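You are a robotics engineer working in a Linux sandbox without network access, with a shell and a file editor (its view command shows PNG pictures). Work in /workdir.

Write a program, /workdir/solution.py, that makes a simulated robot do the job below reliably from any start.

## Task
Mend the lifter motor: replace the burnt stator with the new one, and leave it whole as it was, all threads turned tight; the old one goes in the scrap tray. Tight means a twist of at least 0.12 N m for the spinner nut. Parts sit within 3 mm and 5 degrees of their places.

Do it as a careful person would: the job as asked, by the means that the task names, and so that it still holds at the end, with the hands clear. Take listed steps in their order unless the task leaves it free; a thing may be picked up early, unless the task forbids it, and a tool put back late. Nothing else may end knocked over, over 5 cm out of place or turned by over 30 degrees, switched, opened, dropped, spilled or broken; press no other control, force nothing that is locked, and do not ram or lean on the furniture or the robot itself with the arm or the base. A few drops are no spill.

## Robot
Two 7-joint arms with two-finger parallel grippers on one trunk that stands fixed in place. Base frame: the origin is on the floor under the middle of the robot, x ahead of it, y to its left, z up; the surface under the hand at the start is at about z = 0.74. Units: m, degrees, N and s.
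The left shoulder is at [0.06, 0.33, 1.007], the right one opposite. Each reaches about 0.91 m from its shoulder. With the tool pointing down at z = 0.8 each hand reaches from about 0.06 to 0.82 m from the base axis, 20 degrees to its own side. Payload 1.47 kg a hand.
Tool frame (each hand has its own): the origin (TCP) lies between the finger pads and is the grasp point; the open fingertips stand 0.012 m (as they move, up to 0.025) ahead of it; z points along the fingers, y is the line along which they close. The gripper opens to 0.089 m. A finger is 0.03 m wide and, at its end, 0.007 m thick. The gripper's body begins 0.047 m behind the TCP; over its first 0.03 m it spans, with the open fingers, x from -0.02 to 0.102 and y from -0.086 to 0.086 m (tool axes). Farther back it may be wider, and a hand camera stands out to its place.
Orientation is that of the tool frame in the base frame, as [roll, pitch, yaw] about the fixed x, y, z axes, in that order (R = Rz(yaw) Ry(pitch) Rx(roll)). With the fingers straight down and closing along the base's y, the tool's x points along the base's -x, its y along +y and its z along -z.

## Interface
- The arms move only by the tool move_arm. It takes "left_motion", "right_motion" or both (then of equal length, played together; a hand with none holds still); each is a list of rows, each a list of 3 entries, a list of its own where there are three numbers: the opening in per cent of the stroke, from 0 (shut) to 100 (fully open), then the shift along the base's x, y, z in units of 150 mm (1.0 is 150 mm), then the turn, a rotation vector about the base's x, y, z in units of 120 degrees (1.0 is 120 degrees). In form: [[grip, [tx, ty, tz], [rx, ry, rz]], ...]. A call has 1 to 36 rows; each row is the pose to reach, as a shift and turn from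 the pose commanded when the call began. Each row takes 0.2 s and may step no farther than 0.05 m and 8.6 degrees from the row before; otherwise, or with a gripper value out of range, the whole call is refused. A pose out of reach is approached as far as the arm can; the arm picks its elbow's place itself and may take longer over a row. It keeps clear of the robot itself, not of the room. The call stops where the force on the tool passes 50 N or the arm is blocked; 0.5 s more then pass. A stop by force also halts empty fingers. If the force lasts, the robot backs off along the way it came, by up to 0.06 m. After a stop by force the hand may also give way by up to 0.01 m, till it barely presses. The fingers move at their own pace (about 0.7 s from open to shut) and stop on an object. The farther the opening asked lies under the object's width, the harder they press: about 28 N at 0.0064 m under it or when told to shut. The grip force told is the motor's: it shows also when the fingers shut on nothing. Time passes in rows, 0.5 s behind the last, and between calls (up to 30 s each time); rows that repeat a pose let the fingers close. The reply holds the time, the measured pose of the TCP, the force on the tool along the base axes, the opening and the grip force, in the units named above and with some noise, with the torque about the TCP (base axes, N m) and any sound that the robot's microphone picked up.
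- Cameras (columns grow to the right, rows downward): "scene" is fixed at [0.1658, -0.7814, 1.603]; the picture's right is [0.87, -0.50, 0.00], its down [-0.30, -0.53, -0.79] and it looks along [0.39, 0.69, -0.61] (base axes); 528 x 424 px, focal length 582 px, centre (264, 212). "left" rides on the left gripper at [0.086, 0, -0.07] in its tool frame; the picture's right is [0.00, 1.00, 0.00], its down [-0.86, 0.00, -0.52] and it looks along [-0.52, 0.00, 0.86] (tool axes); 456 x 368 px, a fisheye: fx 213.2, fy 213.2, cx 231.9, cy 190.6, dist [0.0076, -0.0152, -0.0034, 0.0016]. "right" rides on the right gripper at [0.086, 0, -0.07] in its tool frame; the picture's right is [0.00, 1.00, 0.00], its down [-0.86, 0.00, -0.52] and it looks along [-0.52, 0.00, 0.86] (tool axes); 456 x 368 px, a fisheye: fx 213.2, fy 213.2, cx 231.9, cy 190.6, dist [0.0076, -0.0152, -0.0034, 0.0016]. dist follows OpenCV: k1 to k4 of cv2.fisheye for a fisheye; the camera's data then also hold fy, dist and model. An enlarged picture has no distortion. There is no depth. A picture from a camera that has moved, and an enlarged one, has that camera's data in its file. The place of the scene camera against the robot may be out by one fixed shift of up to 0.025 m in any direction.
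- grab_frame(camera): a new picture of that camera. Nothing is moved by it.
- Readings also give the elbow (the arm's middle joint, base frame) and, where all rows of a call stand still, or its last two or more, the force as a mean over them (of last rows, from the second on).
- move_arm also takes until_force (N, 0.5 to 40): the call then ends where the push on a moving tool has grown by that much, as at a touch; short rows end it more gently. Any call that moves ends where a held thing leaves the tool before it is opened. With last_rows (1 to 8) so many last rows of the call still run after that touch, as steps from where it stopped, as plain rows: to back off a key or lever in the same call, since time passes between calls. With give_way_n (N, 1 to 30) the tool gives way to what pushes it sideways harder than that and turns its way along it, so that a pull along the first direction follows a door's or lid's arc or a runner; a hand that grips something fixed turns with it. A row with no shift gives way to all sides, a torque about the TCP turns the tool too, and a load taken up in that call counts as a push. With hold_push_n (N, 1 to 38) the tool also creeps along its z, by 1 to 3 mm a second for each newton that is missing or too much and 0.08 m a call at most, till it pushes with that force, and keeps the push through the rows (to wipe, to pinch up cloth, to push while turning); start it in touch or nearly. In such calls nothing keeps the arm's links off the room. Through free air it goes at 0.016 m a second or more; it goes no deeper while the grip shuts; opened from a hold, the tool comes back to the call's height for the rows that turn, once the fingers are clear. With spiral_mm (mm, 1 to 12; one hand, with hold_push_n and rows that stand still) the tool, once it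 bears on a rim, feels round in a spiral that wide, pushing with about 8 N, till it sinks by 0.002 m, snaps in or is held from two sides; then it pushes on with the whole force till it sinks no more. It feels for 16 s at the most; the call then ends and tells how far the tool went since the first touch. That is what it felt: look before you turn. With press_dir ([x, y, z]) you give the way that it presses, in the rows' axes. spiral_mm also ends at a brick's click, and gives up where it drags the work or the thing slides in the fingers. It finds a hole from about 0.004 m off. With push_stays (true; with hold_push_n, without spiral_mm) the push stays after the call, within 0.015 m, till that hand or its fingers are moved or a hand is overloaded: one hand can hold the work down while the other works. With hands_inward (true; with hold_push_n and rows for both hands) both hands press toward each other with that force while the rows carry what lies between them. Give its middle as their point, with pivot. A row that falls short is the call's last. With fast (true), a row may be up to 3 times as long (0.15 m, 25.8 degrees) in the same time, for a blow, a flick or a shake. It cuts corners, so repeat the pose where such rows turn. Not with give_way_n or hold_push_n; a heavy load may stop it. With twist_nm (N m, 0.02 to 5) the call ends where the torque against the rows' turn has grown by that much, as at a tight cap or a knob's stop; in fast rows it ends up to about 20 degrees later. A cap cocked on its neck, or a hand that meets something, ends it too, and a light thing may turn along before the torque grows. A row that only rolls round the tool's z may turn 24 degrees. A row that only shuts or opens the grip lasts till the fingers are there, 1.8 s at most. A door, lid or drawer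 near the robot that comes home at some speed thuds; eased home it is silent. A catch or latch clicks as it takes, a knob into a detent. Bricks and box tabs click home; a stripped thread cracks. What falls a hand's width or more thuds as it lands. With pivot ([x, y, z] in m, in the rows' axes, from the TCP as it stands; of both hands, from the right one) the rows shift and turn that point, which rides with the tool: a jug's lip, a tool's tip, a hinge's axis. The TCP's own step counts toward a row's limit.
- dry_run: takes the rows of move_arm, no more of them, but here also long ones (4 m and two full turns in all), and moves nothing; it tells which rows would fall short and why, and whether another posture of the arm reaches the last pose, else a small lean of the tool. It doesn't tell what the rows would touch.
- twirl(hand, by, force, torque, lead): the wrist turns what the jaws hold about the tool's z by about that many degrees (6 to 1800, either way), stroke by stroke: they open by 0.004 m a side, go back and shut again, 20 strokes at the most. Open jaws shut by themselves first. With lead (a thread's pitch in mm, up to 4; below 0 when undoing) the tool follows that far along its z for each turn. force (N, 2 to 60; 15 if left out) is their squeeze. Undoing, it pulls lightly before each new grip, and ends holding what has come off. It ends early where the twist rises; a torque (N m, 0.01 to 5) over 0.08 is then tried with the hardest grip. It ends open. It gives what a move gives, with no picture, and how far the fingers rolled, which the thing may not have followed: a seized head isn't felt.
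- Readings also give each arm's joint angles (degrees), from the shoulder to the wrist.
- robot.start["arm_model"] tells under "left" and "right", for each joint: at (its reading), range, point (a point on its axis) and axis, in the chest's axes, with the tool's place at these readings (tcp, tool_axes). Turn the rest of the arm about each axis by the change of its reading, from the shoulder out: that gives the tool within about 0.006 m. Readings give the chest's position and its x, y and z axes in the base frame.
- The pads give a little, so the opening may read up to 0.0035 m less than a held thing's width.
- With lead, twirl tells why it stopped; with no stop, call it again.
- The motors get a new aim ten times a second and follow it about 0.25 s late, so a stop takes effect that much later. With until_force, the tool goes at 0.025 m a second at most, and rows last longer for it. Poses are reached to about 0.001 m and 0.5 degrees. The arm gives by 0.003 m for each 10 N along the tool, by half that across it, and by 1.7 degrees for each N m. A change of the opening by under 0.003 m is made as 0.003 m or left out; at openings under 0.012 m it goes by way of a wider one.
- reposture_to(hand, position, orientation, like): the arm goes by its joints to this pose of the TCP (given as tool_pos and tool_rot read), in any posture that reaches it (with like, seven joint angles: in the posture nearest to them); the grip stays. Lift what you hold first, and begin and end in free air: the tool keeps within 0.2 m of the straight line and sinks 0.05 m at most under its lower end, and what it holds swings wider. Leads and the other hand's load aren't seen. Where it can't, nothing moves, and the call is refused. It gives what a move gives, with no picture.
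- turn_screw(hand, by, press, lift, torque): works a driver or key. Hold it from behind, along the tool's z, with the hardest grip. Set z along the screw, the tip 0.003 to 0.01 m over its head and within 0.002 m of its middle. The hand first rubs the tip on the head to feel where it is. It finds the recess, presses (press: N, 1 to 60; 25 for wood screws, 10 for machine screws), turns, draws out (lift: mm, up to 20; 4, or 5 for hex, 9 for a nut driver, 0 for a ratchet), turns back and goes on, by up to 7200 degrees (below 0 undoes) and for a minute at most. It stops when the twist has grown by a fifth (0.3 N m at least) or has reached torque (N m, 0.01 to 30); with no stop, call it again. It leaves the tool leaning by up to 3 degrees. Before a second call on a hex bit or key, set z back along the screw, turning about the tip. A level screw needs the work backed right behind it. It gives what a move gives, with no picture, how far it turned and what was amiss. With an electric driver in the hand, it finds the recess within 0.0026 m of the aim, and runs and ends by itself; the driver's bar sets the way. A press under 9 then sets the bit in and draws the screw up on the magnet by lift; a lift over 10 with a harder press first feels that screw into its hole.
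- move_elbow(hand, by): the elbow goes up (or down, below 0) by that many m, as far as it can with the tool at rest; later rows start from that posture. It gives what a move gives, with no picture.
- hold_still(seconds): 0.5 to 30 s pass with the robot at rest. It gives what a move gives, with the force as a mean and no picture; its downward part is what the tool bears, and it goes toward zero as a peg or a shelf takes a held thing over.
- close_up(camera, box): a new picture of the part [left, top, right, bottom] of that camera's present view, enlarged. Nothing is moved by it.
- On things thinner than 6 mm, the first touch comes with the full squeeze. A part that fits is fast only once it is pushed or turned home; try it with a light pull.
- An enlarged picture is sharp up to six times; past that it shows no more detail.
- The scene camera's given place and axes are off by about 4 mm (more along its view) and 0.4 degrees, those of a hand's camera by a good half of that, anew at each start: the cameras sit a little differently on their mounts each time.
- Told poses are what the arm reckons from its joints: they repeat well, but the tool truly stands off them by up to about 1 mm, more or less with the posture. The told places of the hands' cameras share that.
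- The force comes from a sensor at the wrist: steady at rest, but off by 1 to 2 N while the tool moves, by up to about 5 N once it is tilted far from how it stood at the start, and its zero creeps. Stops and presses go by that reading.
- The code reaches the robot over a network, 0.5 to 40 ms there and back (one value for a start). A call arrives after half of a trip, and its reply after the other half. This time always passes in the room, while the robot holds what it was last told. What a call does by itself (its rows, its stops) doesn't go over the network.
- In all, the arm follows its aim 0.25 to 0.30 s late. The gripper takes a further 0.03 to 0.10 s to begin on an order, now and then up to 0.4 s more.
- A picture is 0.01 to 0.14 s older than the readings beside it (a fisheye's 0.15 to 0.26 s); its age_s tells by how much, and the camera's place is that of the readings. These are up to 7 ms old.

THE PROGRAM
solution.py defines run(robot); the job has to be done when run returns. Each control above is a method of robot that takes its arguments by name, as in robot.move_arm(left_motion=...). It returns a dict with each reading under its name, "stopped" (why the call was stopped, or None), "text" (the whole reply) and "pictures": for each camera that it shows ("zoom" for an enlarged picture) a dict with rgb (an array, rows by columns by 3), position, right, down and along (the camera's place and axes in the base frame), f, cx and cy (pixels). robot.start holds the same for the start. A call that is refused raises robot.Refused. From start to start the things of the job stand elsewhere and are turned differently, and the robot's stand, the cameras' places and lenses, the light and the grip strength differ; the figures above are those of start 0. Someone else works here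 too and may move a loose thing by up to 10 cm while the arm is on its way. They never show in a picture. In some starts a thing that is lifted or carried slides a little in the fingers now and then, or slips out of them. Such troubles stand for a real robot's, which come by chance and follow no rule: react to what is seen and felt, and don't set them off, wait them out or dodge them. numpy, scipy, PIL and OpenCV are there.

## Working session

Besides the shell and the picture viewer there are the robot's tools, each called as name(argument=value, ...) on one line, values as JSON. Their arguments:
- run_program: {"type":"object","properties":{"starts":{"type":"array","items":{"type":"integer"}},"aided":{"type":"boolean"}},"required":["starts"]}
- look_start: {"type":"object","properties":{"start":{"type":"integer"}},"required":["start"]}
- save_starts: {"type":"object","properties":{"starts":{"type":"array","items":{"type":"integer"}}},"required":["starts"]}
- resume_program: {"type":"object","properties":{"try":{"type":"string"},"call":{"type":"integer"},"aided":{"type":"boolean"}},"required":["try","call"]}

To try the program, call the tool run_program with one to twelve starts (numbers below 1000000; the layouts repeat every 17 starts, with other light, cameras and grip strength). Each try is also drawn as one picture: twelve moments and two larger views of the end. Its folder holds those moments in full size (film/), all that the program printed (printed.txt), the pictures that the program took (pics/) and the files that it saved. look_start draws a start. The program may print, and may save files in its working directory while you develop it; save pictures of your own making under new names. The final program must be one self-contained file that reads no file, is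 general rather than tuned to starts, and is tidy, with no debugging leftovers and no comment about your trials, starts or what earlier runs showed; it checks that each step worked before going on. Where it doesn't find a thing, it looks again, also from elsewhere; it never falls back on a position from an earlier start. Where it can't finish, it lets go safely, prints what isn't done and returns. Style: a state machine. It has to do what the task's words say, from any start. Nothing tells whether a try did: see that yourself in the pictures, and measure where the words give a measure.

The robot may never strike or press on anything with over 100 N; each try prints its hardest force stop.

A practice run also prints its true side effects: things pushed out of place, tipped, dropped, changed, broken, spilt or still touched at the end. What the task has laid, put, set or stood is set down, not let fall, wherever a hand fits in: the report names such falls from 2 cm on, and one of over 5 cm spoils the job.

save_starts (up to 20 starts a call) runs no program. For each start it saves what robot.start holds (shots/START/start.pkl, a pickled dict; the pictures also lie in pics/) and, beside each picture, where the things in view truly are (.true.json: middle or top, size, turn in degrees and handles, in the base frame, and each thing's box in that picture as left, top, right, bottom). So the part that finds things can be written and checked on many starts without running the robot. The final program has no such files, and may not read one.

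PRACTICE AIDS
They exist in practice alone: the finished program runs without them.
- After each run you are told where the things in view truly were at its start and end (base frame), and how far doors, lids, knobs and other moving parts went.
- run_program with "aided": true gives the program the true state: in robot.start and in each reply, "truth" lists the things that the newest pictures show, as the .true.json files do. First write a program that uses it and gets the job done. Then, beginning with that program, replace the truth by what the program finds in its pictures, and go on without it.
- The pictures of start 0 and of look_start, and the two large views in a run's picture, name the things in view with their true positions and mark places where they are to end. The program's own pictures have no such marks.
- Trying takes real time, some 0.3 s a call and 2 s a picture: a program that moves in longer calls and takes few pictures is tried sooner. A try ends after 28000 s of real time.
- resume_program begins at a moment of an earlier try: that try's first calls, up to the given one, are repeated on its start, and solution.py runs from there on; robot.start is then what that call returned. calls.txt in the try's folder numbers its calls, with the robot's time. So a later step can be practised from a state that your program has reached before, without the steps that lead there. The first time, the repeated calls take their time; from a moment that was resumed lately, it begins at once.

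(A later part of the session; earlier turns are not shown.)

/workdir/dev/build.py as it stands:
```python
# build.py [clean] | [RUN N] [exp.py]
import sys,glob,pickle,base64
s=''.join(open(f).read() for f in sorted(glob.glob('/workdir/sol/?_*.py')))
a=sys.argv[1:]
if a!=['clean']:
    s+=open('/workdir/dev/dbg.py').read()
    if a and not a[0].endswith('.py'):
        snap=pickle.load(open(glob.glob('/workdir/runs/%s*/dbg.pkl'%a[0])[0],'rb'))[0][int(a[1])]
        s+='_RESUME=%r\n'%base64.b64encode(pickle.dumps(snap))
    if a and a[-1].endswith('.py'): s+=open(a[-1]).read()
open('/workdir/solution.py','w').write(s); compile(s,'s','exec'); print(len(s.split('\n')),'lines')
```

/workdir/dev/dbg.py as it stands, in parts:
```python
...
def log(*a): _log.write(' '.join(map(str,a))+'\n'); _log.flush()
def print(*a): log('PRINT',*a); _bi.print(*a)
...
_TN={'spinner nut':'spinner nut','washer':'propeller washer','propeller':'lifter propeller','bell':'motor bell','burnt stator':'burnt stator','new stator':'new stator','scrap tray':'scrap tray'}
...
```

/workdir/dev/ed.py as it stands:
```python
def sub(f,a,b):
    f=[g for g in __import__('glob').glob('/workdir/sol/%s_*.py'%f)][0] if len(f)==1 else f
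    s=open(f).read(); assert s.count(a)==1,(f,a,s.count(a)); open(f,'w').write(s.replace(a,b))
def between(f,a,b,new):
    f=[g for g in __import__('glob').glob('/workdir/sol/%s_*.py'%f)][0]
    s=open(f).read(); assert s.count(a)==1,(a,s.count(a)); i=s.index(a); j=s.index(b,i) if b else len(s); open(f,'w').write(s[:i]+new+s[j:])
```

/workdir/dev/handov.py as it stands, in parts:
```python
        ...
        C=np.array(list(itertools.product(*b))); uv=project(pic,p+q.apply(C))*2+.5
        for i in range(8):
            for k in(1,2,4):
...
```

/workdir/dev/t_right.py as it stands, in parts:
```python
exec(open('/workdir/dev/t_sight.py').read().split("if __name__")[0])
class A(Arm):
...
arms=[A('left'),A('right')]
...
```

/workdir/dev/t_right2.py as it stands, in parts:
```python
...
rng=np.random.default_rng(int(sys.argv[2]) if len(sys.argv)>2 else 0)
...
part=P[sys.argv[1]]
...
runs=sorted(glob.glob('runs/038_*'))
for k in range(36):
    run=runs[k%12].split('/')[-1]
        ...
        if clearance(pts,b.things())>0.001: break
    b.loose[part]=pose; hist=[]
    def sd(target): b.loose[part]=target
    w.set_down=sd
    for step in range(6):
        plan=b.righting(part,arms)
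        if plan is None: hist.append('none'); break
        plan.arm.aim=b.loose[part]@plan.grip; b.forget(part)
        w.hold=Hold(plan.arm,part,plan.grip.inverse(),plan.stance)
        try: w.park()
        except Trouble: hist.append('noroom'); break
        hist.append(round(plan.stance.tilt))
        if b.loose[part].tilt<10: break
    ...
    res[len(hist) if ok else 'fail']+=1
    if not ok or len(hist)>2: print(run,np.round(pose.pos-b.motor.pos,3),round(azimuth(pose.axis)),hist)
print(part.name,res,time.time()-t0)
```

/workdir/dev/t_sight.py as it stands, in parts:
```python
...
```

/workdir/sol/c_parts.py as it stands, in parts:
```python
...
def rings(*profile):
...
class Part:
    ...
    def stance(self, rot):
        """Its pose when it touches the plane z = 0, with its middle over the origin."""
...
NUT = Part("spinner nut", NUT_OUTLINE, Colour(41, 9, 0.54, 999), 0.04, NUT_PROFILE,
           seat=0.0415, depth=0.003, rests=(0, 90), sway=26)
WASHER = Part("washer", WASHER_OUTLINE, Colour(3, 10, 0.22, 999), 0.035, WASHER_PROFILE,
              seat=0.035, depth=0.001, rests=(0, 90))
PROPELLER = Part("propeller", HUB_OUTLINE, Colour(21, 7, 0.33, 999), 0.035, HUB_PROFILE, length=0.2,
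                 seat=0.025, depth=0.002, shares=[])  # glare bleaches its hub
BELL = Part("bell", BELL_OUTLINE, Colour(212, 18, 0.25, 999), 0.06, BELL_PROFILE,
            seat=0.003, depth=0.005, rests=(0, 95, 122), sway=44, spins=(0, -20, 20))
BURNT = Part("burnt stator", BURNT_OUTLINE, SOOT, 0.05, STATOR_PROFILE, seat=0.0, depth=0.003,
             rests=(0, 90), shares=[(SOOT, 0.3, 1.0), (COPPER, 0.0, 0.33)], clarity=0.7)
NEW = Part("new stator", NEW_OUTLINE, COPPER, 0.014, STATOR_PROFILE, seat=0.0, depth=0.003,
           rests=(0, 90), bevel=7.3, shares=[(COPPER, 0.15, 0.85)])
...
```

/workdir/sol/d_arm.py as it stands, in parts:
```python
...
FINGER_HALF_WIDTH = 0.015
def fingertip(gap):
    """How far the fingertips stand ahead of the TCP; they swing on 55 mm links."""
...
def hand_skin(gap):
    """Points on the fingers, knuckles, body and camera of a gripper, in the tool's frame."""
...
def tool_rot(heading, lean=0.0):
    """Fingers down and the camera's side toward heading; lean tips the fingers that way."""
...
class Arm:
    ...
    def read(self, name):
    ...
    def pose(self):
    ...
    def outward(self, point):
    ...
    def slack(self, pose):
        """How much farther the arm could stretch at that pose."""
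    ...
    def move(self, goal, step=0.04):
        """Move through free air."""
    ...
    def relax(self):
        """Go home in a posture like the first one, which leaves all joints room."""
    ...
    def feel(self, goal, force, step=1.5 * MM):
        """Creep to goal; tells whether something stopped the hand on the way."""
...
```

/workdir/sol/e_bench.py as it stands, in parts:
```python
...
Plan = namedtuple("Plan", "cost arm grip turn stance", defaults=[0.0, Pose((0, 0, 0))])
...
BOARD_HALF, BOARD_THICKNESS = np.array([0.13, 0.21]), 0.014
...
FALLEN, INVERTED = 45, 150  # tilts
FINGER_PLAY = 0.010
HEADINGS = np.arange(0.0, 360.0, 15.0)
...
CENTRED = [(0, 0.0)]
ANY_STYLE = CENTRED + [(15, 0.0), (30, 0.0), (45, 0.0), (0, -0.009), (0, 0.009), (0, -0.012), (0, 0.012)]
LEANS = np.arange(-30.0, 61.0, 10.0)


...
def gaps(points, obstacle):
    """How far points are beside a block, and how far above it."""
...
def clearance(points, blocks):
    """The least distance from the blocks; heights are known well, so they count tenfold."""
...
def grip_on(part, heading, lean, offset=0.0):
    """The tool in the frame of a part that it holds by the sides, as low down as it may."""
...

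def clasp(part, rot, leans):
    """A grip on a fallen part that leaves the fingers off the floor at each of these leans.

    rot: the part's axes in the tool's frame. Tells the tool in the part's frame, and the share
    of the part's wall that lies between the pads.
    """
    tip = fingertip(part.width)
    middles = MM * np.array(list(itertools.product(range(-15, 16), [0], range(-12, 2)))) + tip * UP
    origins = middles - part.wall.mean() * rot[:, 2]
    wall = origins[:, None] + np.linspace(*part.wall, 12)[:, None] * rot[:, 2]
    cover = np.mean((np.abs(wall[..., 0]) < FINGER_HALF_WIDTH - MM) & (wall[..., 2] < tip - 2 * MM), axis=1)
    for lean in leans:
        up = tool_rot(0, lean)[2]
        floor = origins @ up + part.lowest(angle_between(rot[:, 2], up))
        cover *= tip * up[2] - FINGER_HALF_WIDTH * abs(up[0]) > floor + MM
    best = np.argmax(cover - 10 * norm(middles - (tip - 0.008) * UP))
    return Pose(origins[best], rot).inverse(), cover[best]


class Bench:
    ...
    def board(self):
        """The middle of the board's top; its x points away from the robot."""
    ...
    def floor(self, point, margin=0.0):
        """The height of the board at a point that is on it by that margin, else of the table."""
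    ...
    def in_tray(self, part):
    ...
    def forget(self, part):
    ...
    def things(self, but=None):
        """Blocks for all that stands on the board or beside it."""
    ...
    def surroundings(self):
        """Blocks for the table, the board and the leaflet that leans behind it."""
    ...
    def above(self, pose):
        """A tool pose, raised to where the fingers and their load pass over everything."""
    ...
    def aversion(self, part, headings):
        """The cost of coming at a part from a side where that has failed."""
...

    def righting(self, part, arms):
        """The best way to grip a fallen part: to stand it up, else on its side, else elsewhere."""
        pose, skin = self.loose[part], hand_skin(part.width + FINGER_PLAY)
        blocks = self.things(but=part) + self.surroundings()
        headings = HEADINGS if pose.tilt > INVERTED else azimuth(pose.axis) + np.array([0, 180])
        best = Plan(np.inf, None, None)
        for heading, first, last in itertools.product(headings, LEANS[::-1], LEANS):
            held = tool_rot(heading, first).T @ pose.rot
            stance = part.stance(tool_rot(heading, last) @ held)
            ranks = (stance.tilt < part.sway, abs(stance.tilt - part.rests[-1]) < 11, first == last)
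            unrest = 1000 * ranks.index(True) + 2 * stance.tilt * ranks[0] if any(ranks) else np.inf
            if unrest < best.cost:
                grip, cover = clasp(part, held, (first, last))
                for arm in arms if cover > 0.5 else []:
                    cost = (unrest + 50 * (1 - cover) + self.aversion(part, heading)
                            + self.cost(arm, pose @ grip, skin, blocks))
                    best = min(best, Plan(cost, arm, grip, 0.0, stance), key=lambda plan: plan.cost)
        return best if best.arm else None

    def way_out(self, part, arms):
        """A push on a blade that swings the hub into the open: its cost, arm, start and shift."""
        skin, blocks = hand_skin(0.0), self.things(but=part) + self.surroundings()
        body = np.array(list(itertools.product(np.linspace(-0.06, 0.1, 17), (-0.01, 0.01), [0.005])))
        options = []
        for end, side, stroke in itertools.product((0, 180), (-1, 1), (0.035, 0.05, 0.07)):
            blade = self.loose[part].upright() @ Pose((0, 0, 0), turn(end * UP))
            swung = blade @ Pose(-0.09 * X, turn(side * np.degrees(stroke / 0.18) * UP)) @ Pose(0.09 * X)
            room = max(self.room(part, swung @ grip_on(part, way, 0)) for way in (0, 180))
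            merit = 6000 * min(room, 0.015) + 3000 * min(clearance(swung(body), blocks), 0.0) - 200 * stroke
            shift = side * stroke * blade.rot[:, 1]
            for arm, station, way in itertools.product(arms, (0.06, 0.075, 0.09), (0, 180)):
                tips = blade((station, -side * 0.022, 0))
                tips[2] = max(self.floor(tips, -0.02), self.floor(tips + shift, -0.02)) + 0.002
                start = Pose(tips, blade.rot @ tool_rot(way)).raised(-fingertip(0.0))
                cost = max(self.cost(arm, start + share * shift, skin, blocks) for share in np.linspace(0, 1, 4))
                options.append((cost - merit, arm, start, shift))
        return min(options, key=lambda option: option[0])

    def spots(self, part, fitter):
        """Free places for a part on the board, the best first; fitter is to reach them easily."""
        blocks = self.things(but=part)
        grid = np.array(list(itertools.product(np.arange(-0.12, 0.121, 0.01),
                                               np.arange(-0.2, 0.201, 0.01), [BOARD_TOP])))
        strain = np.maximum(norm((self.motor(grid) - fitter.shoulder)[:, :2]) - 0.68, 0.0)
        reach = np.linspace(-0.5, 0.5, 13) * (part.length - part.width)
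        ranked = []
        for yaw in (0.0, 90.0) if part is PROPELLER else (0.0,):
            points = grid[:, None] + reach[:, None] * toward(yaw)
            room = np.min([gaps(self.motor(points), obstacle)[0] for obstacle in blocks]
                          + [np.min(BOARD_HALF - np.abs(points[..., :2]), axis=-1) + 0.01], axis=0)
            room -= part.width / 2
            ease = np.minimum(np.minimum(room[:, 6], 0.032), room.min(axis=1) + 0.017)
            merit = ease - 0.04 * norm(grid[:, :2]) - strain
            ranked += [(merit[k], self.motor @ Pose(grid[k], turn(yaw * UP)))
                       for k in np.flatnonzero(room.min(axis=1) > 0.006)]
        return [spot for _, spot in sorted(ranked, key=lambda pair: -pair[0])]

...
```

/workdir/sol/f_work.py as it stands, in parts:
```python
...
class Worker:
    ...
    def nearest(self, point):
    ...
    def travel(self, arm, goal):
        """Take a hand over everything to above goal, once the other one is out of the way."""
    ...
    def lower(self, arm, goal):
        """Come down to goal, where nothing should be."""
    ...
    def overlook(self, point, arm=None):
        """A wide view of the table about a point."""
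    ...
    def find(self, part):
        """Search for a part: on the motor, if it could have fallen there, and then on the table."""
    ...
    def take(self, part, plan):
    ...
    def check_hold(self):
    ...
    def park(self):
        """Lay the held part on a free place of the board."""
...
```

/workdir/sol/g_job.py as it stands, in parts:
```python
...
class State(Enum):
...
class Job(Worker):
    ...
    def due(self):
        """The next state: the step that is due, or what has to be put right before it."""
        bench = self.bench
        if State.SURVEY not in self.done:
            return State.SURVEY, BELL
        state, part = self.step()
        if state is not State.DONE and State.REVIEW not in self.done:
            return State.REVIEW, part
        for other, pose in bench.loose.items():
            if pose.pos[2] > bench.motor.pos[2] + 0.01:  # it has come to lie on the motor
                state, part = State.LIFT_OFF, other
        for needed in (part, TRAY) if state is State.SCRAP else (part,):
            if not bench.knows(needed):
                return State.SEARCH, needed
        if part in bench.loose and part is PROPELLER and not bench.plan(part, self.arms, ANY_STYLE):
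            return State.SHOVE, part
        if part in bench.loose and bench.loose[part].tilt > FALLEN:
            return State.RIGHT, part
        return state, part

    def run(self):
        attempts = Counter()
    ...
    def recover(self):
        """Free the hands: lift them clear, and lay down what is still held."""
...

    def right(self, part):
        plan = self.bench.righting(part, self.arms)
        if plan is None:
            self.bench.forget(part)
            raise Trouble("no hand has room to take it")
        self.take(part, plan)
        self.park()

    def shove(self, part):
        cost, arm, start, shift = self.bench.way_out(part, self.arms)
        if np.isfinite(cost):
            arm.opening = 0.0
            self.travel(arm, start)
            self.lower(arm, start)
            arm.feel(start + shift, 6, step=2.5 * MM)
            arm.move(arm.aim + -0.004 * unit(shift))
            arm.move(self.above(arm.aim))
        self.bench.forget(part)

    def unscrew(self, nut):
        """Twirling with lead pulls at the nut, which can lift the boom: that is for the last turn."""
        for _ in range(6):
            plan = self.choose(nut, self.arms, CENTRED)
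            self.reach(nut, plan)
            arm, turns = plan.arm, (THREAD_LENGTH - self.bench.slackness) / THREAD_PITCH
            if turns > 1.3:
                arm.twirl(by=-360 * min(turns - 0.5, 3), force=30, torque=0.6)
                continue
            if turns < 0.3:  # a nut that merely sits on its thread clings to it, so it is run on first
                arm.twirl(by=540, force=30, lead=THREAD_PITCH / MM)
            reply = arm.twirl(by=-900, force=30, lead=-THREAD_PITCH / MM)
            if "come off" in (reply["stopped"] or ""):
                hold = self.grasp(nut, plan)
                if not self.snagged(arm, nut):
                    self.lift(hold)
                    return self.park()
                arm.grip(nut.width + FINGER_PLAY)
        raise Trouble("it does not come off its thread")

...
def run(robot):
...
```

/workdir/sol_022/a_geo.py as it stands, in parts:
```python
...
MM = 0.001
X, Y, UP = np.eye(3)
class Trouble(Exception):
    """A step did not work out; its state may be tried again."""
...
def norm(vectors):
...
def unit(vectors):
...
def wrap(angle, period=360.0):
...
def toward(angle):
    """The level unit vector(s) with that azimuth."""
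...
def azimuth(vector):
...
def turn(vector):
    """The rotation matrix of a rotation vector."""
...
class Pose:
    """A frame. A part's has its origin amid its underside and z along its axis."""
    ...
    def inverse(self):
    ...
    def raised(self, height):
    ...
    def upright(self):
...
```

```bash
cd /workdir && sed -i '1s/.*/exec(open("\/workdir\/dev\/t_base.py").read())/' dev/t_right2.py && python - <<'EOF'
a=open('dev/t_sight.py').read().split("if __name__")[0]
b=open('dev/t_right.py').read().split("\n",1)[1].split("if __name__")[0]
open('dev/t_base.py','w').write(a+b)
EOF
export OMP_NUM_THREADS=1 OPENBLAS_NUM_THREADS=1; (python dev/t_right2.py bell; python dev/t_right2.py washer) > /tmp/o1 2>&1 & (python dev/t_right2.py nut; python dev/t_right2.py stator) > /tmp/o2 2>&1; wait; cat /tmp/o1 /tmp/o2
```

```text
038_start301 [-0.121  0.074  0.003] 63 ['none']
038_start303 [0.117 0.21  0.003] -113 ['none']
038_start307 [ 0.081 -0.066  0.003] 38 [132, 132, 132, 132, 132, 132]
038_start304 [-0.123  0.129  0.003] 24 [132, 132, 42]
038_start305 [-0.06  -0.024  0.003] -12 ['none']
038_start308 [0.037 0.169 0.003] 133 ['none']
038_start309 [-0.103 -0.027  0.003] -32 ['none']
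038_start300 [-0.075  0.088  0.003] -20 ['none']
038_start310 [ 0.062 -0.177  0.003] 142 ['none']
bell Counter({1: 18, 2: 9, 'fail': 8, 3: 1}) 14.173104763031006
038_start302 [ 0.004  0.177 -0.013] -66 ['none']
038_start304 [-0.077  0.146 -0.013] -165 ['none']
038_start306 [ 0.036  0.061 -0.013] -138 ['none']
038_start308 [ 0.032  0.073 -0.013] 140 ['none']
038_start309 [-0.086  0.089 -0.013] -171 ['none']
038_start300 [-0.021  0.172 -0.013] 15 ['none']
038_start301 [-0.005  0.17  -0.013] 24 ['none']
038_start303 [ 0.102  0.022 -0.013] 93 ['none']
038_start308 [-0.089 -0.036 -0.013] -32 ['none']
washer Counter({1: 25, 'fail': 9, 2: 2}) 9.723856687545776
038_start308 [ 0.039  0.067 -0.014] 140 ['none']
038_start309 [-0.077  0.091 -0.014] -171 ['none']
038_start310 [-0.032  0.017 -0.014] 116 ['none']
038_start300 [-0.079  0.043 -0.014] 30 ['none']
038_start306 [ 0.036  0.166 -0.014] 159 ['none']
038_start308 [ 0.062 -0.022 -0.014] -96 ['none']
038_start303 [ 0.024 -0.176 -0.014] -101 ['none']
038_start305 [-0.053 -0.025 -0.014] -12 ['none']
038_start310 [ 0.063 -0.023 -0.014] -61 ['none']
038_start311 [-0.129 -0.06  -0.014] 28 [100, 100, 20]
spinner nut Counter({1: 15, 2: 11, 'fail': 9, 3: 1}) 13.779043197631836
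038_start302 [ 0.002  0.18  -0.007] -66 ['none']
038_start305 [ 0.015 -0.046 -0.007] -1 ['none']
038_start307 [-0.008  0.169 -0.007] 24 ['none']
038_start309 [ 0.103  0.018 -0.007] 93 ['none']
038_start310 [ 0.079 -0.115 -0.007] 45 ['none']
038_start311 [-0.047  0.037 -0.007] -161 ['none']
038_start303 [ 0.075 -0.201 -0.007] 131 ['none']
038_start305 [-0.1   -0.051 -0.007] 155 ['none']
038_start309 [ 0.052  0.137 -0.007] 89 ['none']
038_start310 [ 0.031  0.08  -0.007] 60 ['none']
new stator Counter({1: 23, 'fail': 10, 2: 3}) 10.568625926971436
```

```bash
cd /workdir && cat > dev/x_drag.py <<'EOF'
def _lay(j,part,tilt):
    b=j.bench
    plan=b.plan(part,j.arms,CENTRED); arm=plan.arm
    h=arm.outward(b.loose[part].pos)
    first,last=(-30,60) if tilt>70 else (0,60)
    h+=70*(1 if arm.side=='left' else -1)*-1
    held=tool_rot(h,first).T@b.loose[part].rot
    grip,cover=clasp(part,held,(first,last))
    plan=plan._replace(stance=part.stance(tool_rot(h,last)@held),grip=grip)
    j.take(part,plan); j.park(); j.relax(); j.find(part)
def _drag(j,part,way,cross):
    b=j.bench; pose=b.loose[part]
    pts=pose(np.concatenate(rings(*part.profile))); top=pts[pts[:,2]>pts[:,2].max()-0.001].mean(axis=0)
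    arm=j.nearest(top); arm.opening=0.0
    h=way+cross; h=arm.outward(top)+wrap(h-arm.outward(top),180)
    start=Pose(top,tool_rot(h)).raised(-fingertip(0.0))
    before=dict(_T[_TN[part.name]])
    j.travel(arm,start); j.lower(arm,start+0.008*UP); t=arm.feel(start+-0.006*UP,3,step=1*MM)
    arm.feel(arm.aim+0.03*toward(way),8,step=2.5*MM); arm.move(j.above(arm.aim))
    j.find(part); a=_T[_TN[part.name]]
    print(part.name,'way',round(way),'touched',t,'axis',round(azimuth(pose.axis)),'tilt',before['tilt'],a['tilt'],'moved',np.round((np.array(a['centre'])-before['centre'])/MM)@turn(way*UP))
def _EXPERIMENT(j):
    b=j.bench; j.overlook(b.board().pos)
    for f in (lambda:_drag(j,WASHER,-60,0),lambda:_drag(j,WASHER,120,90),lambda:_drag(j,PROPELLER,0,90),
      lambda:_lay(j,NUT,90),lambda:_drag(j,NUT,azimuth(b.loose[NUT].axis)+90,0),lambda:_drag(j,NUT,azimuth(b.loose[NUT].axis),0),
      lambda:_lay(j,BELL,60),lambda:_drag(j,BELL,azimuth(b.loose[BELL].axis)+90,0),lambda:_drag(j,BELL,azimuth(b.loose[BELL].axis)+180,0)):
        try: f()
        except Trouble as t: print('T',t); j.recover()
EOF
python dev/build.py 038_start304 160 dev/x_drag.py
```

```text
1849 lines
```

resume_program(try="038_start304", call=160, aided=true)

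```text
start 304: the program ran to its end; ended at 764 s after 170 calls; force stops 0; side effects: none; picture: runs/042_start304/film.png
truly, at the start (base frame, m): new stator middle [0.596, -0.008, 0.761], turned -161.0 degrees; lifter propeller middle [0.64, 0.08, 0.808], turned -90.0 degrees; propeller washer middle [0.64, 0.08, 0.816], turned -90.0 degrees; motor bell middle [0.64, 0.08, 0.804], turned -90.0 degrees; spinner nut middle [0.64, 0.08, 0.832], turned -90.0 degrees; scrap tray top [0.598, -0.117, 0.758], turned 8.0 degrees; scrap tray middle [0.598, -0.117, 0.766], turned 8.0 degrees; motor repair board middle [0.64, 0.08, 0.755], turned -90.0 degrees; motor boom middle [0.64, 0.145, 0.774], turned -90.0 degrees; orange crew t-shirt middle [0.398, -0.5, 0.77], its own corners (two of the hem, then the upper outer ends) [[0.321, -0.479, 0.742], [0.387, -0.529, 0.745], [0.386, -0.586, 0.741], [0.343, -0.411, 0.741]], the middle of its top edge [0.497, -0.525, 0.749], 18% lying open
truly, at the end (base frame, m): new stator middle [0.64, 0.079, 0.785], turned -150.0 degrees; lifter propeller middle [0.691, 0.129, 0.759], turned -87.0 degrees; propeller washer middle [0.55, 0.029, 0.757], turned -97.0 degrees; motor bell middle [0.598, -0.041, 0.768], turned -125.0 degrees; spinner nut middle [0.551, 0.199, 0.766], turned 27.0 degrees; burnt stator middle [0.599, -0.118, 0.765], turned -142.0 degrees; scrap tray top [0.598, -0.117, 0.758], turned 8.0 degrees; orange crew t-shirt middle [0.398, -0.5, 0.77], its own corners (two of the hem, then the upper outer ends) [[0.321, -0.479, 0.742], [0.387, -0.529, 0.745], [0.386, -0.586, 0.741], [0.343, -0.411, 0.741]], the middle of its top edge [0.497, -0.525, 0.749], 18% lying open; motor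 boom middle [0.64, 0.145, 0.774], turned -90.0 degrees; scrap tray middle [0.598, -0.117, 0.766], turned 8.0 degrees; motor repair board middle [0.64, 0.08, 0.755], turned -90.0 degrees; video plug middle [0.454, 0.708, 0.746], turned 90.0 degrees
washer way -60 touched True axis -30 tilt 0 0 moved [0. 0. 0.]
washer way 120 touched True axis -170 tilt 0 0 moved [0. 0. 0.]
propeller way 0 touched True axis -90 tilt 0 0 moved [0. 0. 0.]
T the spinner nut lies otherwise than it seemed
spinner nut way 51 touched True axis -39 tilt 0 0 moved [0. 0. 0.]
spinner nut way 22 touched True axis 22 tilt 0 0 moved [0. 0. 0.]
bell way -77 touched True axis -167 tilt 123 122 moved [10.9331 -1.5708  0.    ]
bell way 348 touched True axis 168 tilt 122 123 moved [-0.2032  0.9791  0.    ]
```

```bash
cd /workdir && cat > /tmp/e.py <<'EOF'
exec(open('dev/ed.py').read())
between('e', "def clasp(part, rot, leans):", "    origins = middles", '''def clasp(part, rot, leans, offset):
    """A grip on a fallen part that leaves the fingers off the floor at each of these leans.

    rot: the part's axes in the tool's frame. Tells the tool in the part's frame, and the share
    of the part's wall that lies between the pads.
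    """
    tip = fingertip(part.width)
    middles = offset * X + (tip + MM * np.arange(-12, 2))[:, None] * UP
''')
sub('e', "LEANS = np.arange(-30.0, 61.0, 10.0)\n", "LEANS, OFFSETS = np.arange(-30.0, 61.0, 10.0), MM * np.arange(-15, 16, 3)\n")
between('e', "    def righting(self, part, arms):", "    def spots(", '''    def righting(self, part, arms):
        """The best way to grip a fallen part: to stand it up, else on its side, else elsewhere."""
        pose, skin = self.loose[part], hand_skin(part.width + FINGER_PLAY)
        blocks = self.things(but=part) + self.surroundings()
        headings = HEADINGS if pose.tilt > INVERTED else azimuth(pose.axis) + np.array([0, 180])
        turns = []
        for heading, first, last in itertools.product(headings, LEANS, LEANS):
            held = tool_rot(heading, first).T @ pose.rot
            stance = part.stance(tool_rot(heading, last) @ held)
            ranks = (stance.tilt < part.sway, abs(stance.tilt - part.rests[-1]) < 11, first == last)
            if any(ranks):
                unrest = 1000 * ranks.index(True) or 2 * stance.tilt
                turns.append((unrest + self.aversion(part, heading), held, (first, last), stance))
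        best = Plan(np.inf, None, None)
        for unrest, held, leans, stance in sorted(turns, key=lambda option: option[0]):
            for offset in OFFSETS if unrest < best.cost else []:
                grip, cover = clasp(part, held, leans, offset)
                for arm in arms if cover > 0.5 else []:
                    cost = unrest + 50 * (1 - cover) + 500 * abs(offset) + self.cost(arm, pose @ grip, skin, blocks)
                    best = min(best, Plan(cost, arm, grip, 0.0, stance), key=lambda plan: plan.cost)
        return best if best.arm else None

    def way_out(self, part, arms):
        """The stroke of the shut fingers that best brings a part into the open: arm, start, shift."""
        skin, blocks = hand_skin(0.0), self.things(but=part) + self.surroundings()
        strokes = self.blade_strokes if part is PROPELLER else self.round_strokes
        options = []
        for (merit, tips, shift), arm in itertools.product(strokes(part, blocks), arms):
            start = tips.raised(-fingertip(0.0))
            cost = max(self.cost(arm, start + share * shift, skin, blocks) for share in np.linspace(0, 1, 4))
            options.append((cost - merit, arm, start, shift))
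        cost, *stroke = min(options, key=lambda option: option[0], default=[np.inf])
        return stroke if np.isfinite(cost) else None

    def skimming(self, point, shift):
        """A point, put at the height where the fingertips pass just over the floor."""
        return [*point[:2], max(self.floor(point, -0.02), self.floor(point + shift, -0.02)) + 0.0045]

    def blade_strokes(self, propeller, blocks):
        """Pushes on a blade that swing the hub round: their merit, the fingertips and their shift."""
        body = np.array(list(itertools.product(np.linspace(-0.06, 0.1, 17), (-0.01, 0.01), [0.005])))
        for end, side, stroke in itertools.product((0, 180), (-1, 1), (0.035, 0.05, 0.07)):
            blade = self.loose[propeller].upright() @ Pose((0, 0, 0), turn(end * UP))
            swung = blade @ Pose(-0.09 * X, turn(side * np.degrees(stroke / 0.18) * UP)) @ Pose(0.09 * X)
            room = max(self.room(propeller, swung @ grip_on(propeller, way, 0)) for way in (0, 180))
            merit = 6000 * min(room, 0.015) + 3000 * min(clearance(swung(body), blocks), 0.0) - 200 * stroke
            shift = side * stroke * blade.rot[:, 1]
            for station, way in itertools.product((0.06, 0.075, 0.09), (0, 180)):
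                tips = self.skimming(blade((station, -side * 0.022, 0)), shift)
                yield merit, Pose(tips, blade.rot @ tool_rot(way)), shift

    def round_strokes(self, part, blocks):
        """Pushes on a round part, and strokes over its top that roll it if it has fallen."""
        pose = self.loose[part]
        body = pose(np.concatenate(rings(*part.profile))[::10])
        middle, top = body.mean(axis=0), body[body[:, 2] > body[:, 2].max() - MM].mean(axis=0)
        for way in azimuth(pose.axis) + HEADINGS:
            ahead = toward(way)
            rooms = [clearance(body + length * ahead, blocks) for length in (0.008, 0.016, 0.025)]
            if min(rooms) < -MM or self.floor(middle + 0.035 * ahead) != self.floor(middle):
                continue
            merit = 6000 * min(rooms[-1], 0.025)
            for swing, lead in ((0, 0.019), (90, 0.012), (180, 0.019), (270, 0.012)):
                tips = self.skimming(middle + (np.min((body - middle) @ ahead) - lead) * ahead, 0.03 * ahead)
                for rise in np.arange(0.0, top[2] - tips[2] - 0.005, 0.009):
                    yield merit - 1000 * rise, Pose(tips + rise * UP, tool_rot(way + swing)), 0.03 * ahead
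                if swing % 180 == 0 and FALLEN < pose.tilt < INVERTED and abs(ahead @ pose.axis) < 0.01:
                    yield merit - 20, Pose(top - 0.01 * ahead, tool_rot(way + swing)), 0.045 * ahead

''')
between('g', "        if part in bench.loose and part is PROPELLER and not", "        return state, part\n\n    def run", '''        if part in bench.loose:
            fallen = bench.loose[part].tilt > FALLEN
            plan = bench.righting(part, self.arms) if fallen else bench.plan(part, self.arms, ANY_STYLE)
            if not plan and not (part is BURNT and bench.in_tray(part)):
                return State.SHOVE, part
            if plan and fallen:
                return State.RIGHT, part
''')
between('g', "    def right(self, part):", "    def unscrew(", '''    def right(self, part):
        self.take(part, self.bench.righting(part, self.arms))
        self.park()

    def shove(self, part):
        """Stroke a part into the open, and have it searched for again."""
        stroke = self.bench.way_out(part, self.arms)
        self.bench.forget(part)
        if stroke is None:
            raise Trouble("no hand has room to push it")
        arm, start, shift = stroke
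        arm.opening = 0.0
        self.travel(arm, start + 0.03 * UP)
        self.lower(arm, start + 0.006 * UP)
        arm.feel(start + -0.0025 * UP, 3, step=MM)
        arm.feel(arm.aim + shift, 6, step=2.5 * MM)
        arm.move(arm.aim + 0.003 * (UP - unit(shift)))
        arm.move(self.above(arm.aim))

''')
EOF
python /tmp/e.py; python - <<'EOF'
s=open('dev/t_right2.py').read()
s=s.replace("""    b.loose[part]=pose; hist=[]""","""    if k%2:
        d=unit((b.motor(np.array([0,rng.uniform(0,.13),0]))-pose.pos)*[1,1,0])
        while clearance(pts+0.001*d,b.things())>0.0005: pts=pts+0.001*d; pose=pose+0.001*d
    b.loose[part]=pose; hist=[]""")
s=s.replace("""        if plan is None: hist.append('none'); break
""","""        if plan is None:
            st=b.way_out(part,arms)
            if st is None: hist.append('none'); break
            roll=norm(st[2])>.04; hist.append('roll' if roll else 'push%d'%round((st[1].raised(fingertip(0)).pos[2]-b.board().pos[2])*1000))
            b.loose[part]=b.loose[part]+unit(st[2])*(.017 if roll else .025); continue
""")
s=s.replace("if not ok or len(hist)>2","if not ok or len(hist)>3").replace("range(6):","range(8):").replace("range(36)","range(60)")
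open('dev/t_right2.py','w').write(s)
EOF
export OMP_NUM_THREADS=1 OPENBLAS_NUM_THREADS=1; (python dev/t_right2.py bell; python dev/t_right2.py washer) > /tmp/o1 2>&1 & (python dev/t_right2.py nut; python dev/t_right2.py stator) > /tmp/o2 2>&1; wait; cat /tmp/o1 /tmp/o2
```

```text
038_start302 [ 0.002 -0.046  0.003] -1 ['push13', 'none']
038_start307 [-0.002 -0.042  0.003] -24 ['push31', 132, 132, 132, 132, 132, 132, 132]
bell Counter({1: 41, 2: 13, 3: 4, 'fail': 2}) 60.90211510658264
038_start303 [ 0.063 -0.145 -0.013] -97 ['none']
038_start307 [ 0.023  0.058 -0.013] -112 ['none']
038_start309 [ 0.015 -0.034 -0.013] 141 ['none']
038_start302 [ 0.015 -0.078 -0.013] -118 ['none']
038_start303 [-0.018  0.053 -0.013] 131 ['none']
038_start307 [ 0.018  0.071 -0.013] -49 ['none']
038_start309 [ 0.033  0.12  -0.013] 96 ['none']
038_start300 [ 0.075 -0.176 -0.013] 124 ['none']
038_start302 [ 0.082 -0.112 -0.013] 45 ['none']
038_start303 [-0.013  0.087 -0.013] -161 ['none']
038_start305 [ 0.021  0.16  -0.013] 133 ['none']
038_start306 [ 0.078 -0.143 -0.013] 146 ['none']
038_start307 [ 0.028 -0.019 -0.013] -64 ['none']
038_start309 [ 0.022 -0.025 -0.013] -107 ['none']
038_start311 [ 0.033  0.005 -0.013] 97 ['none']
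038_start301 [-0.029 -0.03  -0.013] -43 ['none']
038_start302 [ 0.1    0.173 -0.013] -91 ['none']
038_start303 [ 0.056 -0.053 -0.013] 51 ['none']
038_start307 [ 0.021 -0.032 -0.013] -152 ['none']
038_start309 [ 0.017  0.058 -0.013] 46 ['none']
038_start311 [ 0.02  -0.032 -0.013] -152 ['none']
038_start306 [ 0.077 -0.142 -0.013] -107 ['none']
038_start307 [ 0.032  0.122 -0.013] -56 ['none']
038_start308 [ 0.104  0.004 -0.013] -89 ['none']
038_start309 [ 0.025 -0.022 -0.013] -84 ['none']
038_start311 [-0.018 -0.027 -0.013] -149 ['none']
washer Counter({'fail': 26, 1: 21, 2: 10, 3: 3}) 66.76153707504272
038_start303 [ 0.063 -0.135 -0.014] -97 ['none']
038_start305 [-0.031  0.021 -0.014] -119 ['none']
038_start307 [ 0.024  0.062 -0.014] -112 ['none']
038_start308 [ 0.051 -0.001 -0.014] 112 ['none']
038_start309 [-0.019  0.043 -0.014] 116 ['push4', 'none']
038_start305 [ 0.057 -0.013 -0.014] -96 ['none']
038_start307 [ 0.045 -0.019 -0.014] -49 ['none']
038_start309 [ 0.033  0.114 -0.014] 96 ['none']
038_start301 [-0.028 -0.021 -0.014] -40 ['none']
038_start302 [-0.042  0.039 -0.014] -161 ['push4', 'none']
038_start303 [ 0.088 -0.021 -0.014] -161 ['none']
038_start303 [-0.011 -0.134 -0.014] -7 ['none']
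038_start307 [-0.006 -0.023 -0.014] -99 ['none']
038_start311 [ 0.022 -0.031 -0.014] -152 ['none']
038_start305 [-0.027  0.009 -0.014] 150 ['none']
038_start307 [ 0.041 -0.015 -0.014] -107 ['none']
038_start308 [ 0.062 -0.029 -0.014] -7 ['none']
038_start309 [ 0.026 -0.021 -0.014] -84 ['none']
038_start311 [ 0.033  0.07  -0.014] -150 [80, 100, 100, 100, 20]
spinner nut Counter({1: 20, 'fail': 18, 2: 15, 3: 6, 5: 1}) 63.30198335647583
038_start303 [ 0.069 -0.156 -0.007] -97 ['none']
038_start308 [ 0.049  0.004 -0.007] 112 ['none']
038_start301 [-0.02  -0.043 -0.007] 146 ['push4', 'push4', 'push4', 'push4', 'push4', 'push4', 'push4', 'push4']
038_start301 [-0.032 -0.034 -0.007] -40 ['push4', 'push4', 'push4', 'none']
038_start302 [-0.047  0.037 -0.007] -161 ['push4', 'push22', 'none']
038_start307 [ 0.033 -0.04  -0.007] 69 ['none']
038_start308 [ 0.039 -0.061 -0.007] 119 ['none']
038_start309 [ 0.035 -0.038 -0.007] -176 ['none']
new stator Counter({1: 34, 2: 17, 'fail': 8, 3: 1}) 106.48188042640686
```

```bash
cd /workdir && python - <<'EOF'
s=open('dev/t_right2.py').read()
s=s.replace("""            if st is None: hist.append('none'); break
""","""            if st is None: hist.append('none'); show(b,run); break
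""").replace("for k in range(60):","""ims=[]
def show(b,run):
    im=np.full((300,300,3),255,np.uint8); pose=b.loose[part]
    g=np.dstack(np.meshgrid(np.arange(300),np.arange(300))); W=pose.pos+np.dstack([(150-g[...,1])*.001,(150-g[...,0])*.001,0*g[...,0]])
    H=np.where(np.all(np.abs(b.board().inverse()(W)[...,:2])<BOARD_HALF,axis=-1),0,-.014)
    for bl in b.things(but=part): H=np.where(gaps(W,bl)[0]<=0,np.maximum(H,bl.top.pos[2]-b.board().pos[2]),H)
    im=cv2.applyColorMap(np.clip((H+.014)*2800,0,255).astype(np.uint8),cv2.COLORMAP_TURBO)
    for q in pose(np.concatenate(rings(*part.profile))): im[int(150-(q[0]-pose.pos[0])*1000),int(150-(q[1]-pose.pos[1])*1000)]=255
    blocks=b.things(but=part)+b.surroundings(); S=list(b.round_strokes(part,blocks)); sk=hand_skin(0.0)
    rm=[min(clearance((t.raised(-fingertip(0))+f*sh)(sk),blocks) for f in (0,.33,.66,1)) for m,t,sh in S]
    sl=max([a.slack(t.raised(-fingertip(0))) for m,t,sh in S for a in arms],default=0)
    cv2.putText(im,'%s n%d rm%.0f sl%.0f'%(run[-3:],len(S),max(rm,default=-1)*1000,sl*1000),(3,15),0,.5,(255,255,255),1); ims.append(im)
for k in range(int(sys.argv[3]) if len(sys.argv)>3 else 60):""")
s+="""
ims=(ims+[np.zeros((300,300,3),np.uint8)]*15)[:15]; cv2.imwrite('m_%s.png'%sys.argv[1],np.vstack([np.hstack(ims[i:i+5]) for i in (0,5,10)]))
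"""
open('dev/t_right2.py','w').write(s)
EOF
export OMP_NUM_THREADS=1 OPENBLAS_NUM_THREADS=1; python dev/t_right2.py washer 0 40 | tail -1 & python dev/t_right2.py nut 0 50 | tail -1; wait
```

```text
washer Counter({'fail': 18, 1: 12, 2: 10}) 55.58268857002258
spinner nut Counter({1: 17, 'fail': 14, 2: 13, 3: 6}) 63.96553134918213
```

View /workdir/m_washer.png

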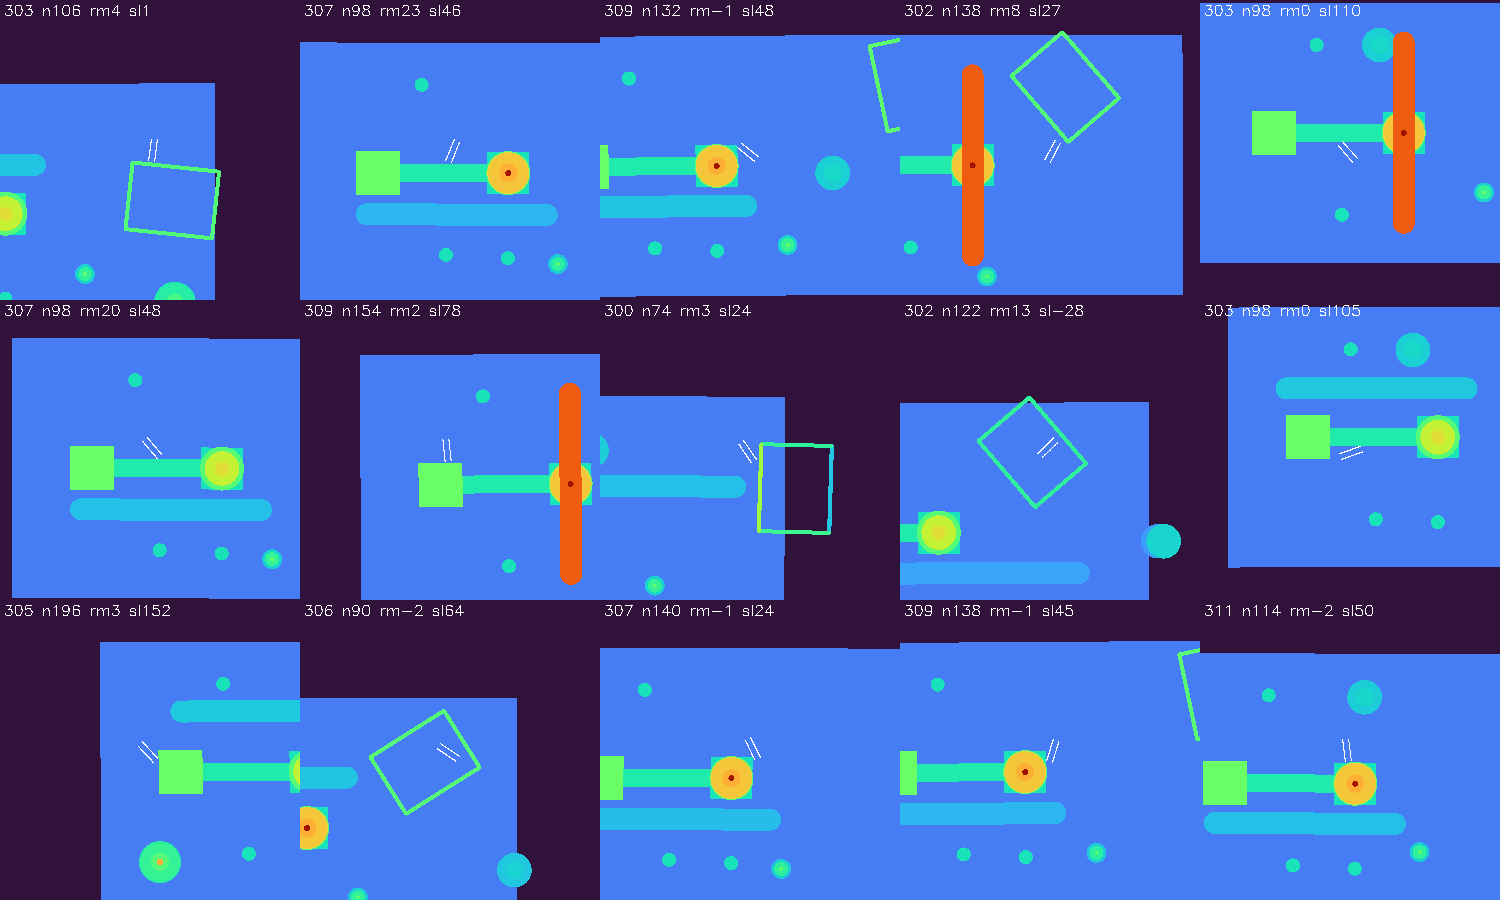

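```bash
cd /workdir && cat > /tmp/e.py <<'EOF'
exec(open('dev/ed.py').read())
between('e', "        strokes = self.blade_strokes if part", "    def skimming(", '''        strokes = (self.blade_strokes if part is PROPELLER else self.round_strokes)(part, blocks)
        best, least = None, np.inf
        for merit, tips, heading, shift in sorted(strokes, key=lambda stroke: -stroke[0]):
            for arm, lean in itertools.product(arms, (0, 25)) if -merit < least else []:
                lowest = tips + FINGER_HALF_WIDTH * np.sin(np.radians(lean)) * UP
                start = Pose(lowest, tool_rot(heading, lean)).raised(-fingertip(0.0))
                costs = (self.cost(arm, start + share * shift, skin, blocks) - merit for share in (0, 1, 0.3, 0.7))
                costs = list(itertools.takewhile(least.__gt__, costs))
                if len(costs) == 4:
                    best, least = (arm, start, shift), float(max(costs))
        return best

''')
sub('e', '''        return [*point[:2], max(self.floor(point, -0.02), self.floor(point + shift, -0.02)) + 0.0045]
''', '''        return np.append(point[:2], max(self.floor(point, -0.02), self.floor(point + shift, -0.02)) + 0.0045)
''')
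sub('e', '''their merit, the fingertips and their shift."""''', '''merit, fingertips, heading and shift of each."""''')
sub('e', '''                tips = self.skimming(blade((station, -side * 0.022, 0)), shift)
                yield merit, Pose(tips, blade.rot @ tool_rot(way)), shift
''', '''                yield merit, self.skimming(blade((station, -side * 0.022, 0)), shift), blade.yaw + way, shift
''')
between('e', "            merit = 6000 * min(rooms[-1], 0.025)", "    def spots(", '''            merit, back = 6000 * min(rooms[-1], 0.025), np.min((body - middle) @ ahead)
            for swing, aside in itertools.product((0, 90, 180, 270), (0, -1, 1)):
                lead, flank = (0.012, 0.015) if swing % 180 else (0.019, 0.0075)
                off_centre = aside * flank * toward(way + 90)
                tips = self.skimming(middle + (back - lead) * ahead + off_centre, 0.03 * ahead)
                for rise in np.arange(0.0, top[2] - tips[2] - 0.005, 0.009):
                    yield merit - 1000 * rise - 20 * abs(aside), tips + rise * UP, way + swing, 0.03 * ahead
                if FALLEN < pose.tilt < INVERTED and abs(ahead @ pose.axis) < 0.01:
                    tips = top + (0.008 - lead) * ahead + 0.6 * off_centre
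                    yield merit - 20 - 20 * abs(aside), tips, way + swing, 2.4 * lead * ahead

''')
EOF
python /tmp/e.py; python - <<'EOF'
s=open('dev/t_right2.py').read()
s=s.replace("""    blocks=b.things(but=part)+b.surroundings(); S=list(b.round_strokes(part,blocks)); sk=hand_skin(0.0)
""","""    blocks=b.things(but=part)+b.surroundings(); S=[(m,Pose(t,tool_rot(h)),sh) for m,t,h,sh in b.round_strokes(part,blocks)]; sk=hand_skin(0.0)
""").replace("roll=norm(st[2])>.04","roll=abs(norm(st[2])-.03)>1e-6").replace("(.017 if roll else .025)","(.4*norm(st[2]) if roll else .025)")
open('dev/t_right2.py','w').write(s)
EOF
export OMP_NUM_THREADS=1 OPENBLAS_NUM_THREADS=1; python dev/t_right2.py washer 0 50 >/tmp/o1 & python dev/t_right2.py nut 0 50 > /tmp/o2; wait; cat /tmp/o1 /tmp/o2
```

```text
038_start303 [ 0.063 -0.145 -0.013] -97 ['push20', 'push20', 'push20', 30]
038_start300 [ 0.075 -0.176 -0.013] 124 ['roll', 'roll', 80, 20]
038_start302 [ 0.082 -0.112 -0.013] 45 ['push20', 'push20', 80, 20]
038_start307 [ 0.028 -0.019 -0.013] -64 ['push20', 'push11', 100, 30]
038_start311 [ 0.033  0.005 -0.013] 97 ['push20', 'push20', 80, 20]
038_start302 [ 0.1    0.173 -0.013] -91 ['push11', 'push11', 'push11', 'push11', 'push11', 'push11', 'push11', 'push11']
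038_start309 [ 0.017  0.058 -0.013] 46 ['roll', 'push4', 'none']
washer Counter({1: 16, 2: 16, 3: 11, 4: 5, 'fail': 2}) 79.56735825538635
038_start303 [ 0.063 -0.135 -0.014] -97 ['push20', 'push20', 'push20', 20]
038_start307 [ 0.024  0.062 -0.014] -112 ['roll', 80, 100, 20]
038_start309 [-0.019  0.043 -0.014] 116 ['roll', 'push20', 80, 100, 20]
038_start307 [ 0.045 -0.019 -0.014] -49 ['push20', 'none']
038_start302 [-0.042  0.039 -0.014] -161 ['push11', 'push4', 90, 20]
038_start303 [ 0.088 -0.021 -0.014] -161 ['push20', 'push20', 'push20', 'push11', 'roll', 'push20', 80, 100]
038_start303 [-0.011 -0.134 -0.014] -7 ['none']
038_start307 [-0.006 -0.023 -0.014] -99 ['push20', 100, 100, 20]
038_start311 [ 0.022 -0.031 -0.014] -152 ['push11', 80, 100, 100, 20]
spinner nut Counter({1: 17, 2: 17, 3: 7, 4: 4, 'fail': 3, 5: 2}) 72.91517162322998
```

```bash
cd /workdir && cat dev/drops.py; python dev/build.py 038_start304 203
```

```text
def _EXPERIMENT(j):
    rng=np.random.default_rng(int(abs(j.arms[0].pose.pos[0])*1e4)+_SEED)
    todo={p:(int(rng.integers(1 if p in (NEW,BURNT) else 2)),rng.random()<0.35) for p in OLD_BUILD+[NEW]}
    count=Counter(); _lift=j.lift; _travel=j.travel; armed=[False]
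    def drop():
        arm,part=j.hold[:2]; log('  DROP',_N[0],part.name,'at',arm.pose.pos)
        arm.grip(part.width+0.004); arm.grip(0.0); j.check_hold()
    def lift(hold):
        _lift(hold); p=hold.part; count[p]+=1
        if count[p]-1==todo[p][0]:
            if todo[p][1] and not j.helper: armed[0]=True
            else: drop()
    def travel(arm,goal):
        if armed[0] and j.hold and j.hold.arm is arm:
            armed[0]=False; _travel(arm,Pose(arm.aim.pos+rng.random()*(goal.pos-arm.aim.pos),arm.aim.rot)); drop()
        _travel(arm,goal)
    j.lift=lift; j.travel=travel
    j.run()
_SEED=1
1860 lines
```

resume_program(try="038_start304", call=203, aided=true)

```text
start 304: the program ran to its end; ended at 894 s after 139 calls; force stops 0; side effects: none; picture: runs/043_start304/film.png
truly, at the start (base frame, m): new stator middle [0.596, -0.008, 0.761], turned -161.0 degrees; lifter propeller middle [0.64, 0.08, 0.808], turned -90.0 degrees; propeller washer middle [0.64, 0.08, 0.816], turned -90.0 degrees; motor bell middle [0.64, 0.08, 0.804], turned -90.0 degrees; spinner nut middle [0.64, 0.08, 0.832], turned -90.0 degrees; scrap tray top [0.598, -0.117, 0.758], turned 8.0 degrees; scrap tray middle [0.598, -0.117, 0.766], turned 8.0 degrees; motor repair board middle [0.64, 0.08, 0.755], turned -90.0 degrees; motor boom middle [0.64, 0.145, 0.774], turned -90.0 degrees; orange crew t-shirt middle [0.398, -0.5, 0.77], its own corners (two of the hem, then the upper outer ends) [[0.321, -0.479, 0.742], [0.387, -0.529, 0.745], [0.386, -0.586, 0.741], [0.343, -0.411, 0.741]], the middle of its top edge [0.497, -0.525, 0.749], 18% lying open
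truly, at the end (base frame, m): new stator middle [0.64, 0.08, 0.785], turned -150.0 degrees; lifter propeller middle [0.64, 0.08, 0.808], turned -92.0 degrees; propeller washer middle [0.64, 0.079, 0.816], turned -97.0 degrees; motor bell middle [0.64, 0.08, 0.804], turned 150.0 degrees; spinner nut middle [0.64, 0.08, 0.832], turned 11.0 degrees; burnt stator middle [0.599, -0.118, 0.765], turned -142.0 degrees; scrap tray top [0.598, -0.117, 0.758], turned 8.0 degrees; orange crew t-shirt middle [0.398, -0.5, 0.77], its own corners (two of the hem, then the upper outer ends) [[0.321, -0.479, 0.742], [0.387, -0.529, 0.745], [0.386, -0.586, 0.741], [0.343, -0.411, 0.741]], the middle of its top edge [0.497, -0.525, 0.749], 18% lying open; motor boom middle [0.64, 0.145, 0.774], turned -90.0 degrees; scrap tray middle [0.598, -0.117, 0.766], turned 8.0 degrees; motor repair board middle [0.64, 0.08, 0.755], turned -90.0 degrees; video plug middle [0.454, 0.708, 0.746], turned 90.0 degrees
The motor is mended, and the burnt stator lies in the scrap tray.
```

```bash
cd /workdir && cat > dev/drops2.py <<'EOF'
def _EXPERIMENT(j):
    rng=np.random.default_rng(int(abs(j.arms[0].pose.pos[0])*1e4)+_SEED)
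    todo={p:int(rng.integers(1 if p in (NEW,BURNT) else 2)) for p in _WHICH()}
    count=Counter(); _lift=j.lift; _travel=j.travel; armed=[False]
    def drop():
        arm,part=j.hold[:2]; log('  DROP',_N[0],part.name,'at',arm.pose.pos)
        arm.grip(part.width+0.004); arm.grip(0.0); j.check_hold()
    def lift(hold):
        _lift(hold); p=hold.part; count[p]+=1
        if count[p]-1==todo.get(p): armed[0]=True
    def travel(arm,goal):
        if armed[0] and j.hold and j.hold.arm is arm:
            armed[0]=False; w=j.hold.part.width/2+0.009
            p=j.bench.motor((rng.uniform(-w,0.6*w),rng.uniform(-0.03,0.13),0)); h=(arm.aim@j.hold.pose).pos
            _travel(arm,arm.aim+(p-h)*[1,1,0]); drop()
        _travel(arm,goal)
    j.lift=lift; j.travel=travel
    j.run()
_SEED=1
_WHICH=lambda:[NUT,WASHER,BELL,BURNT,NEW]
EOF
python dev/build.py dev/drops2.py
```

```text
1879 lines
```

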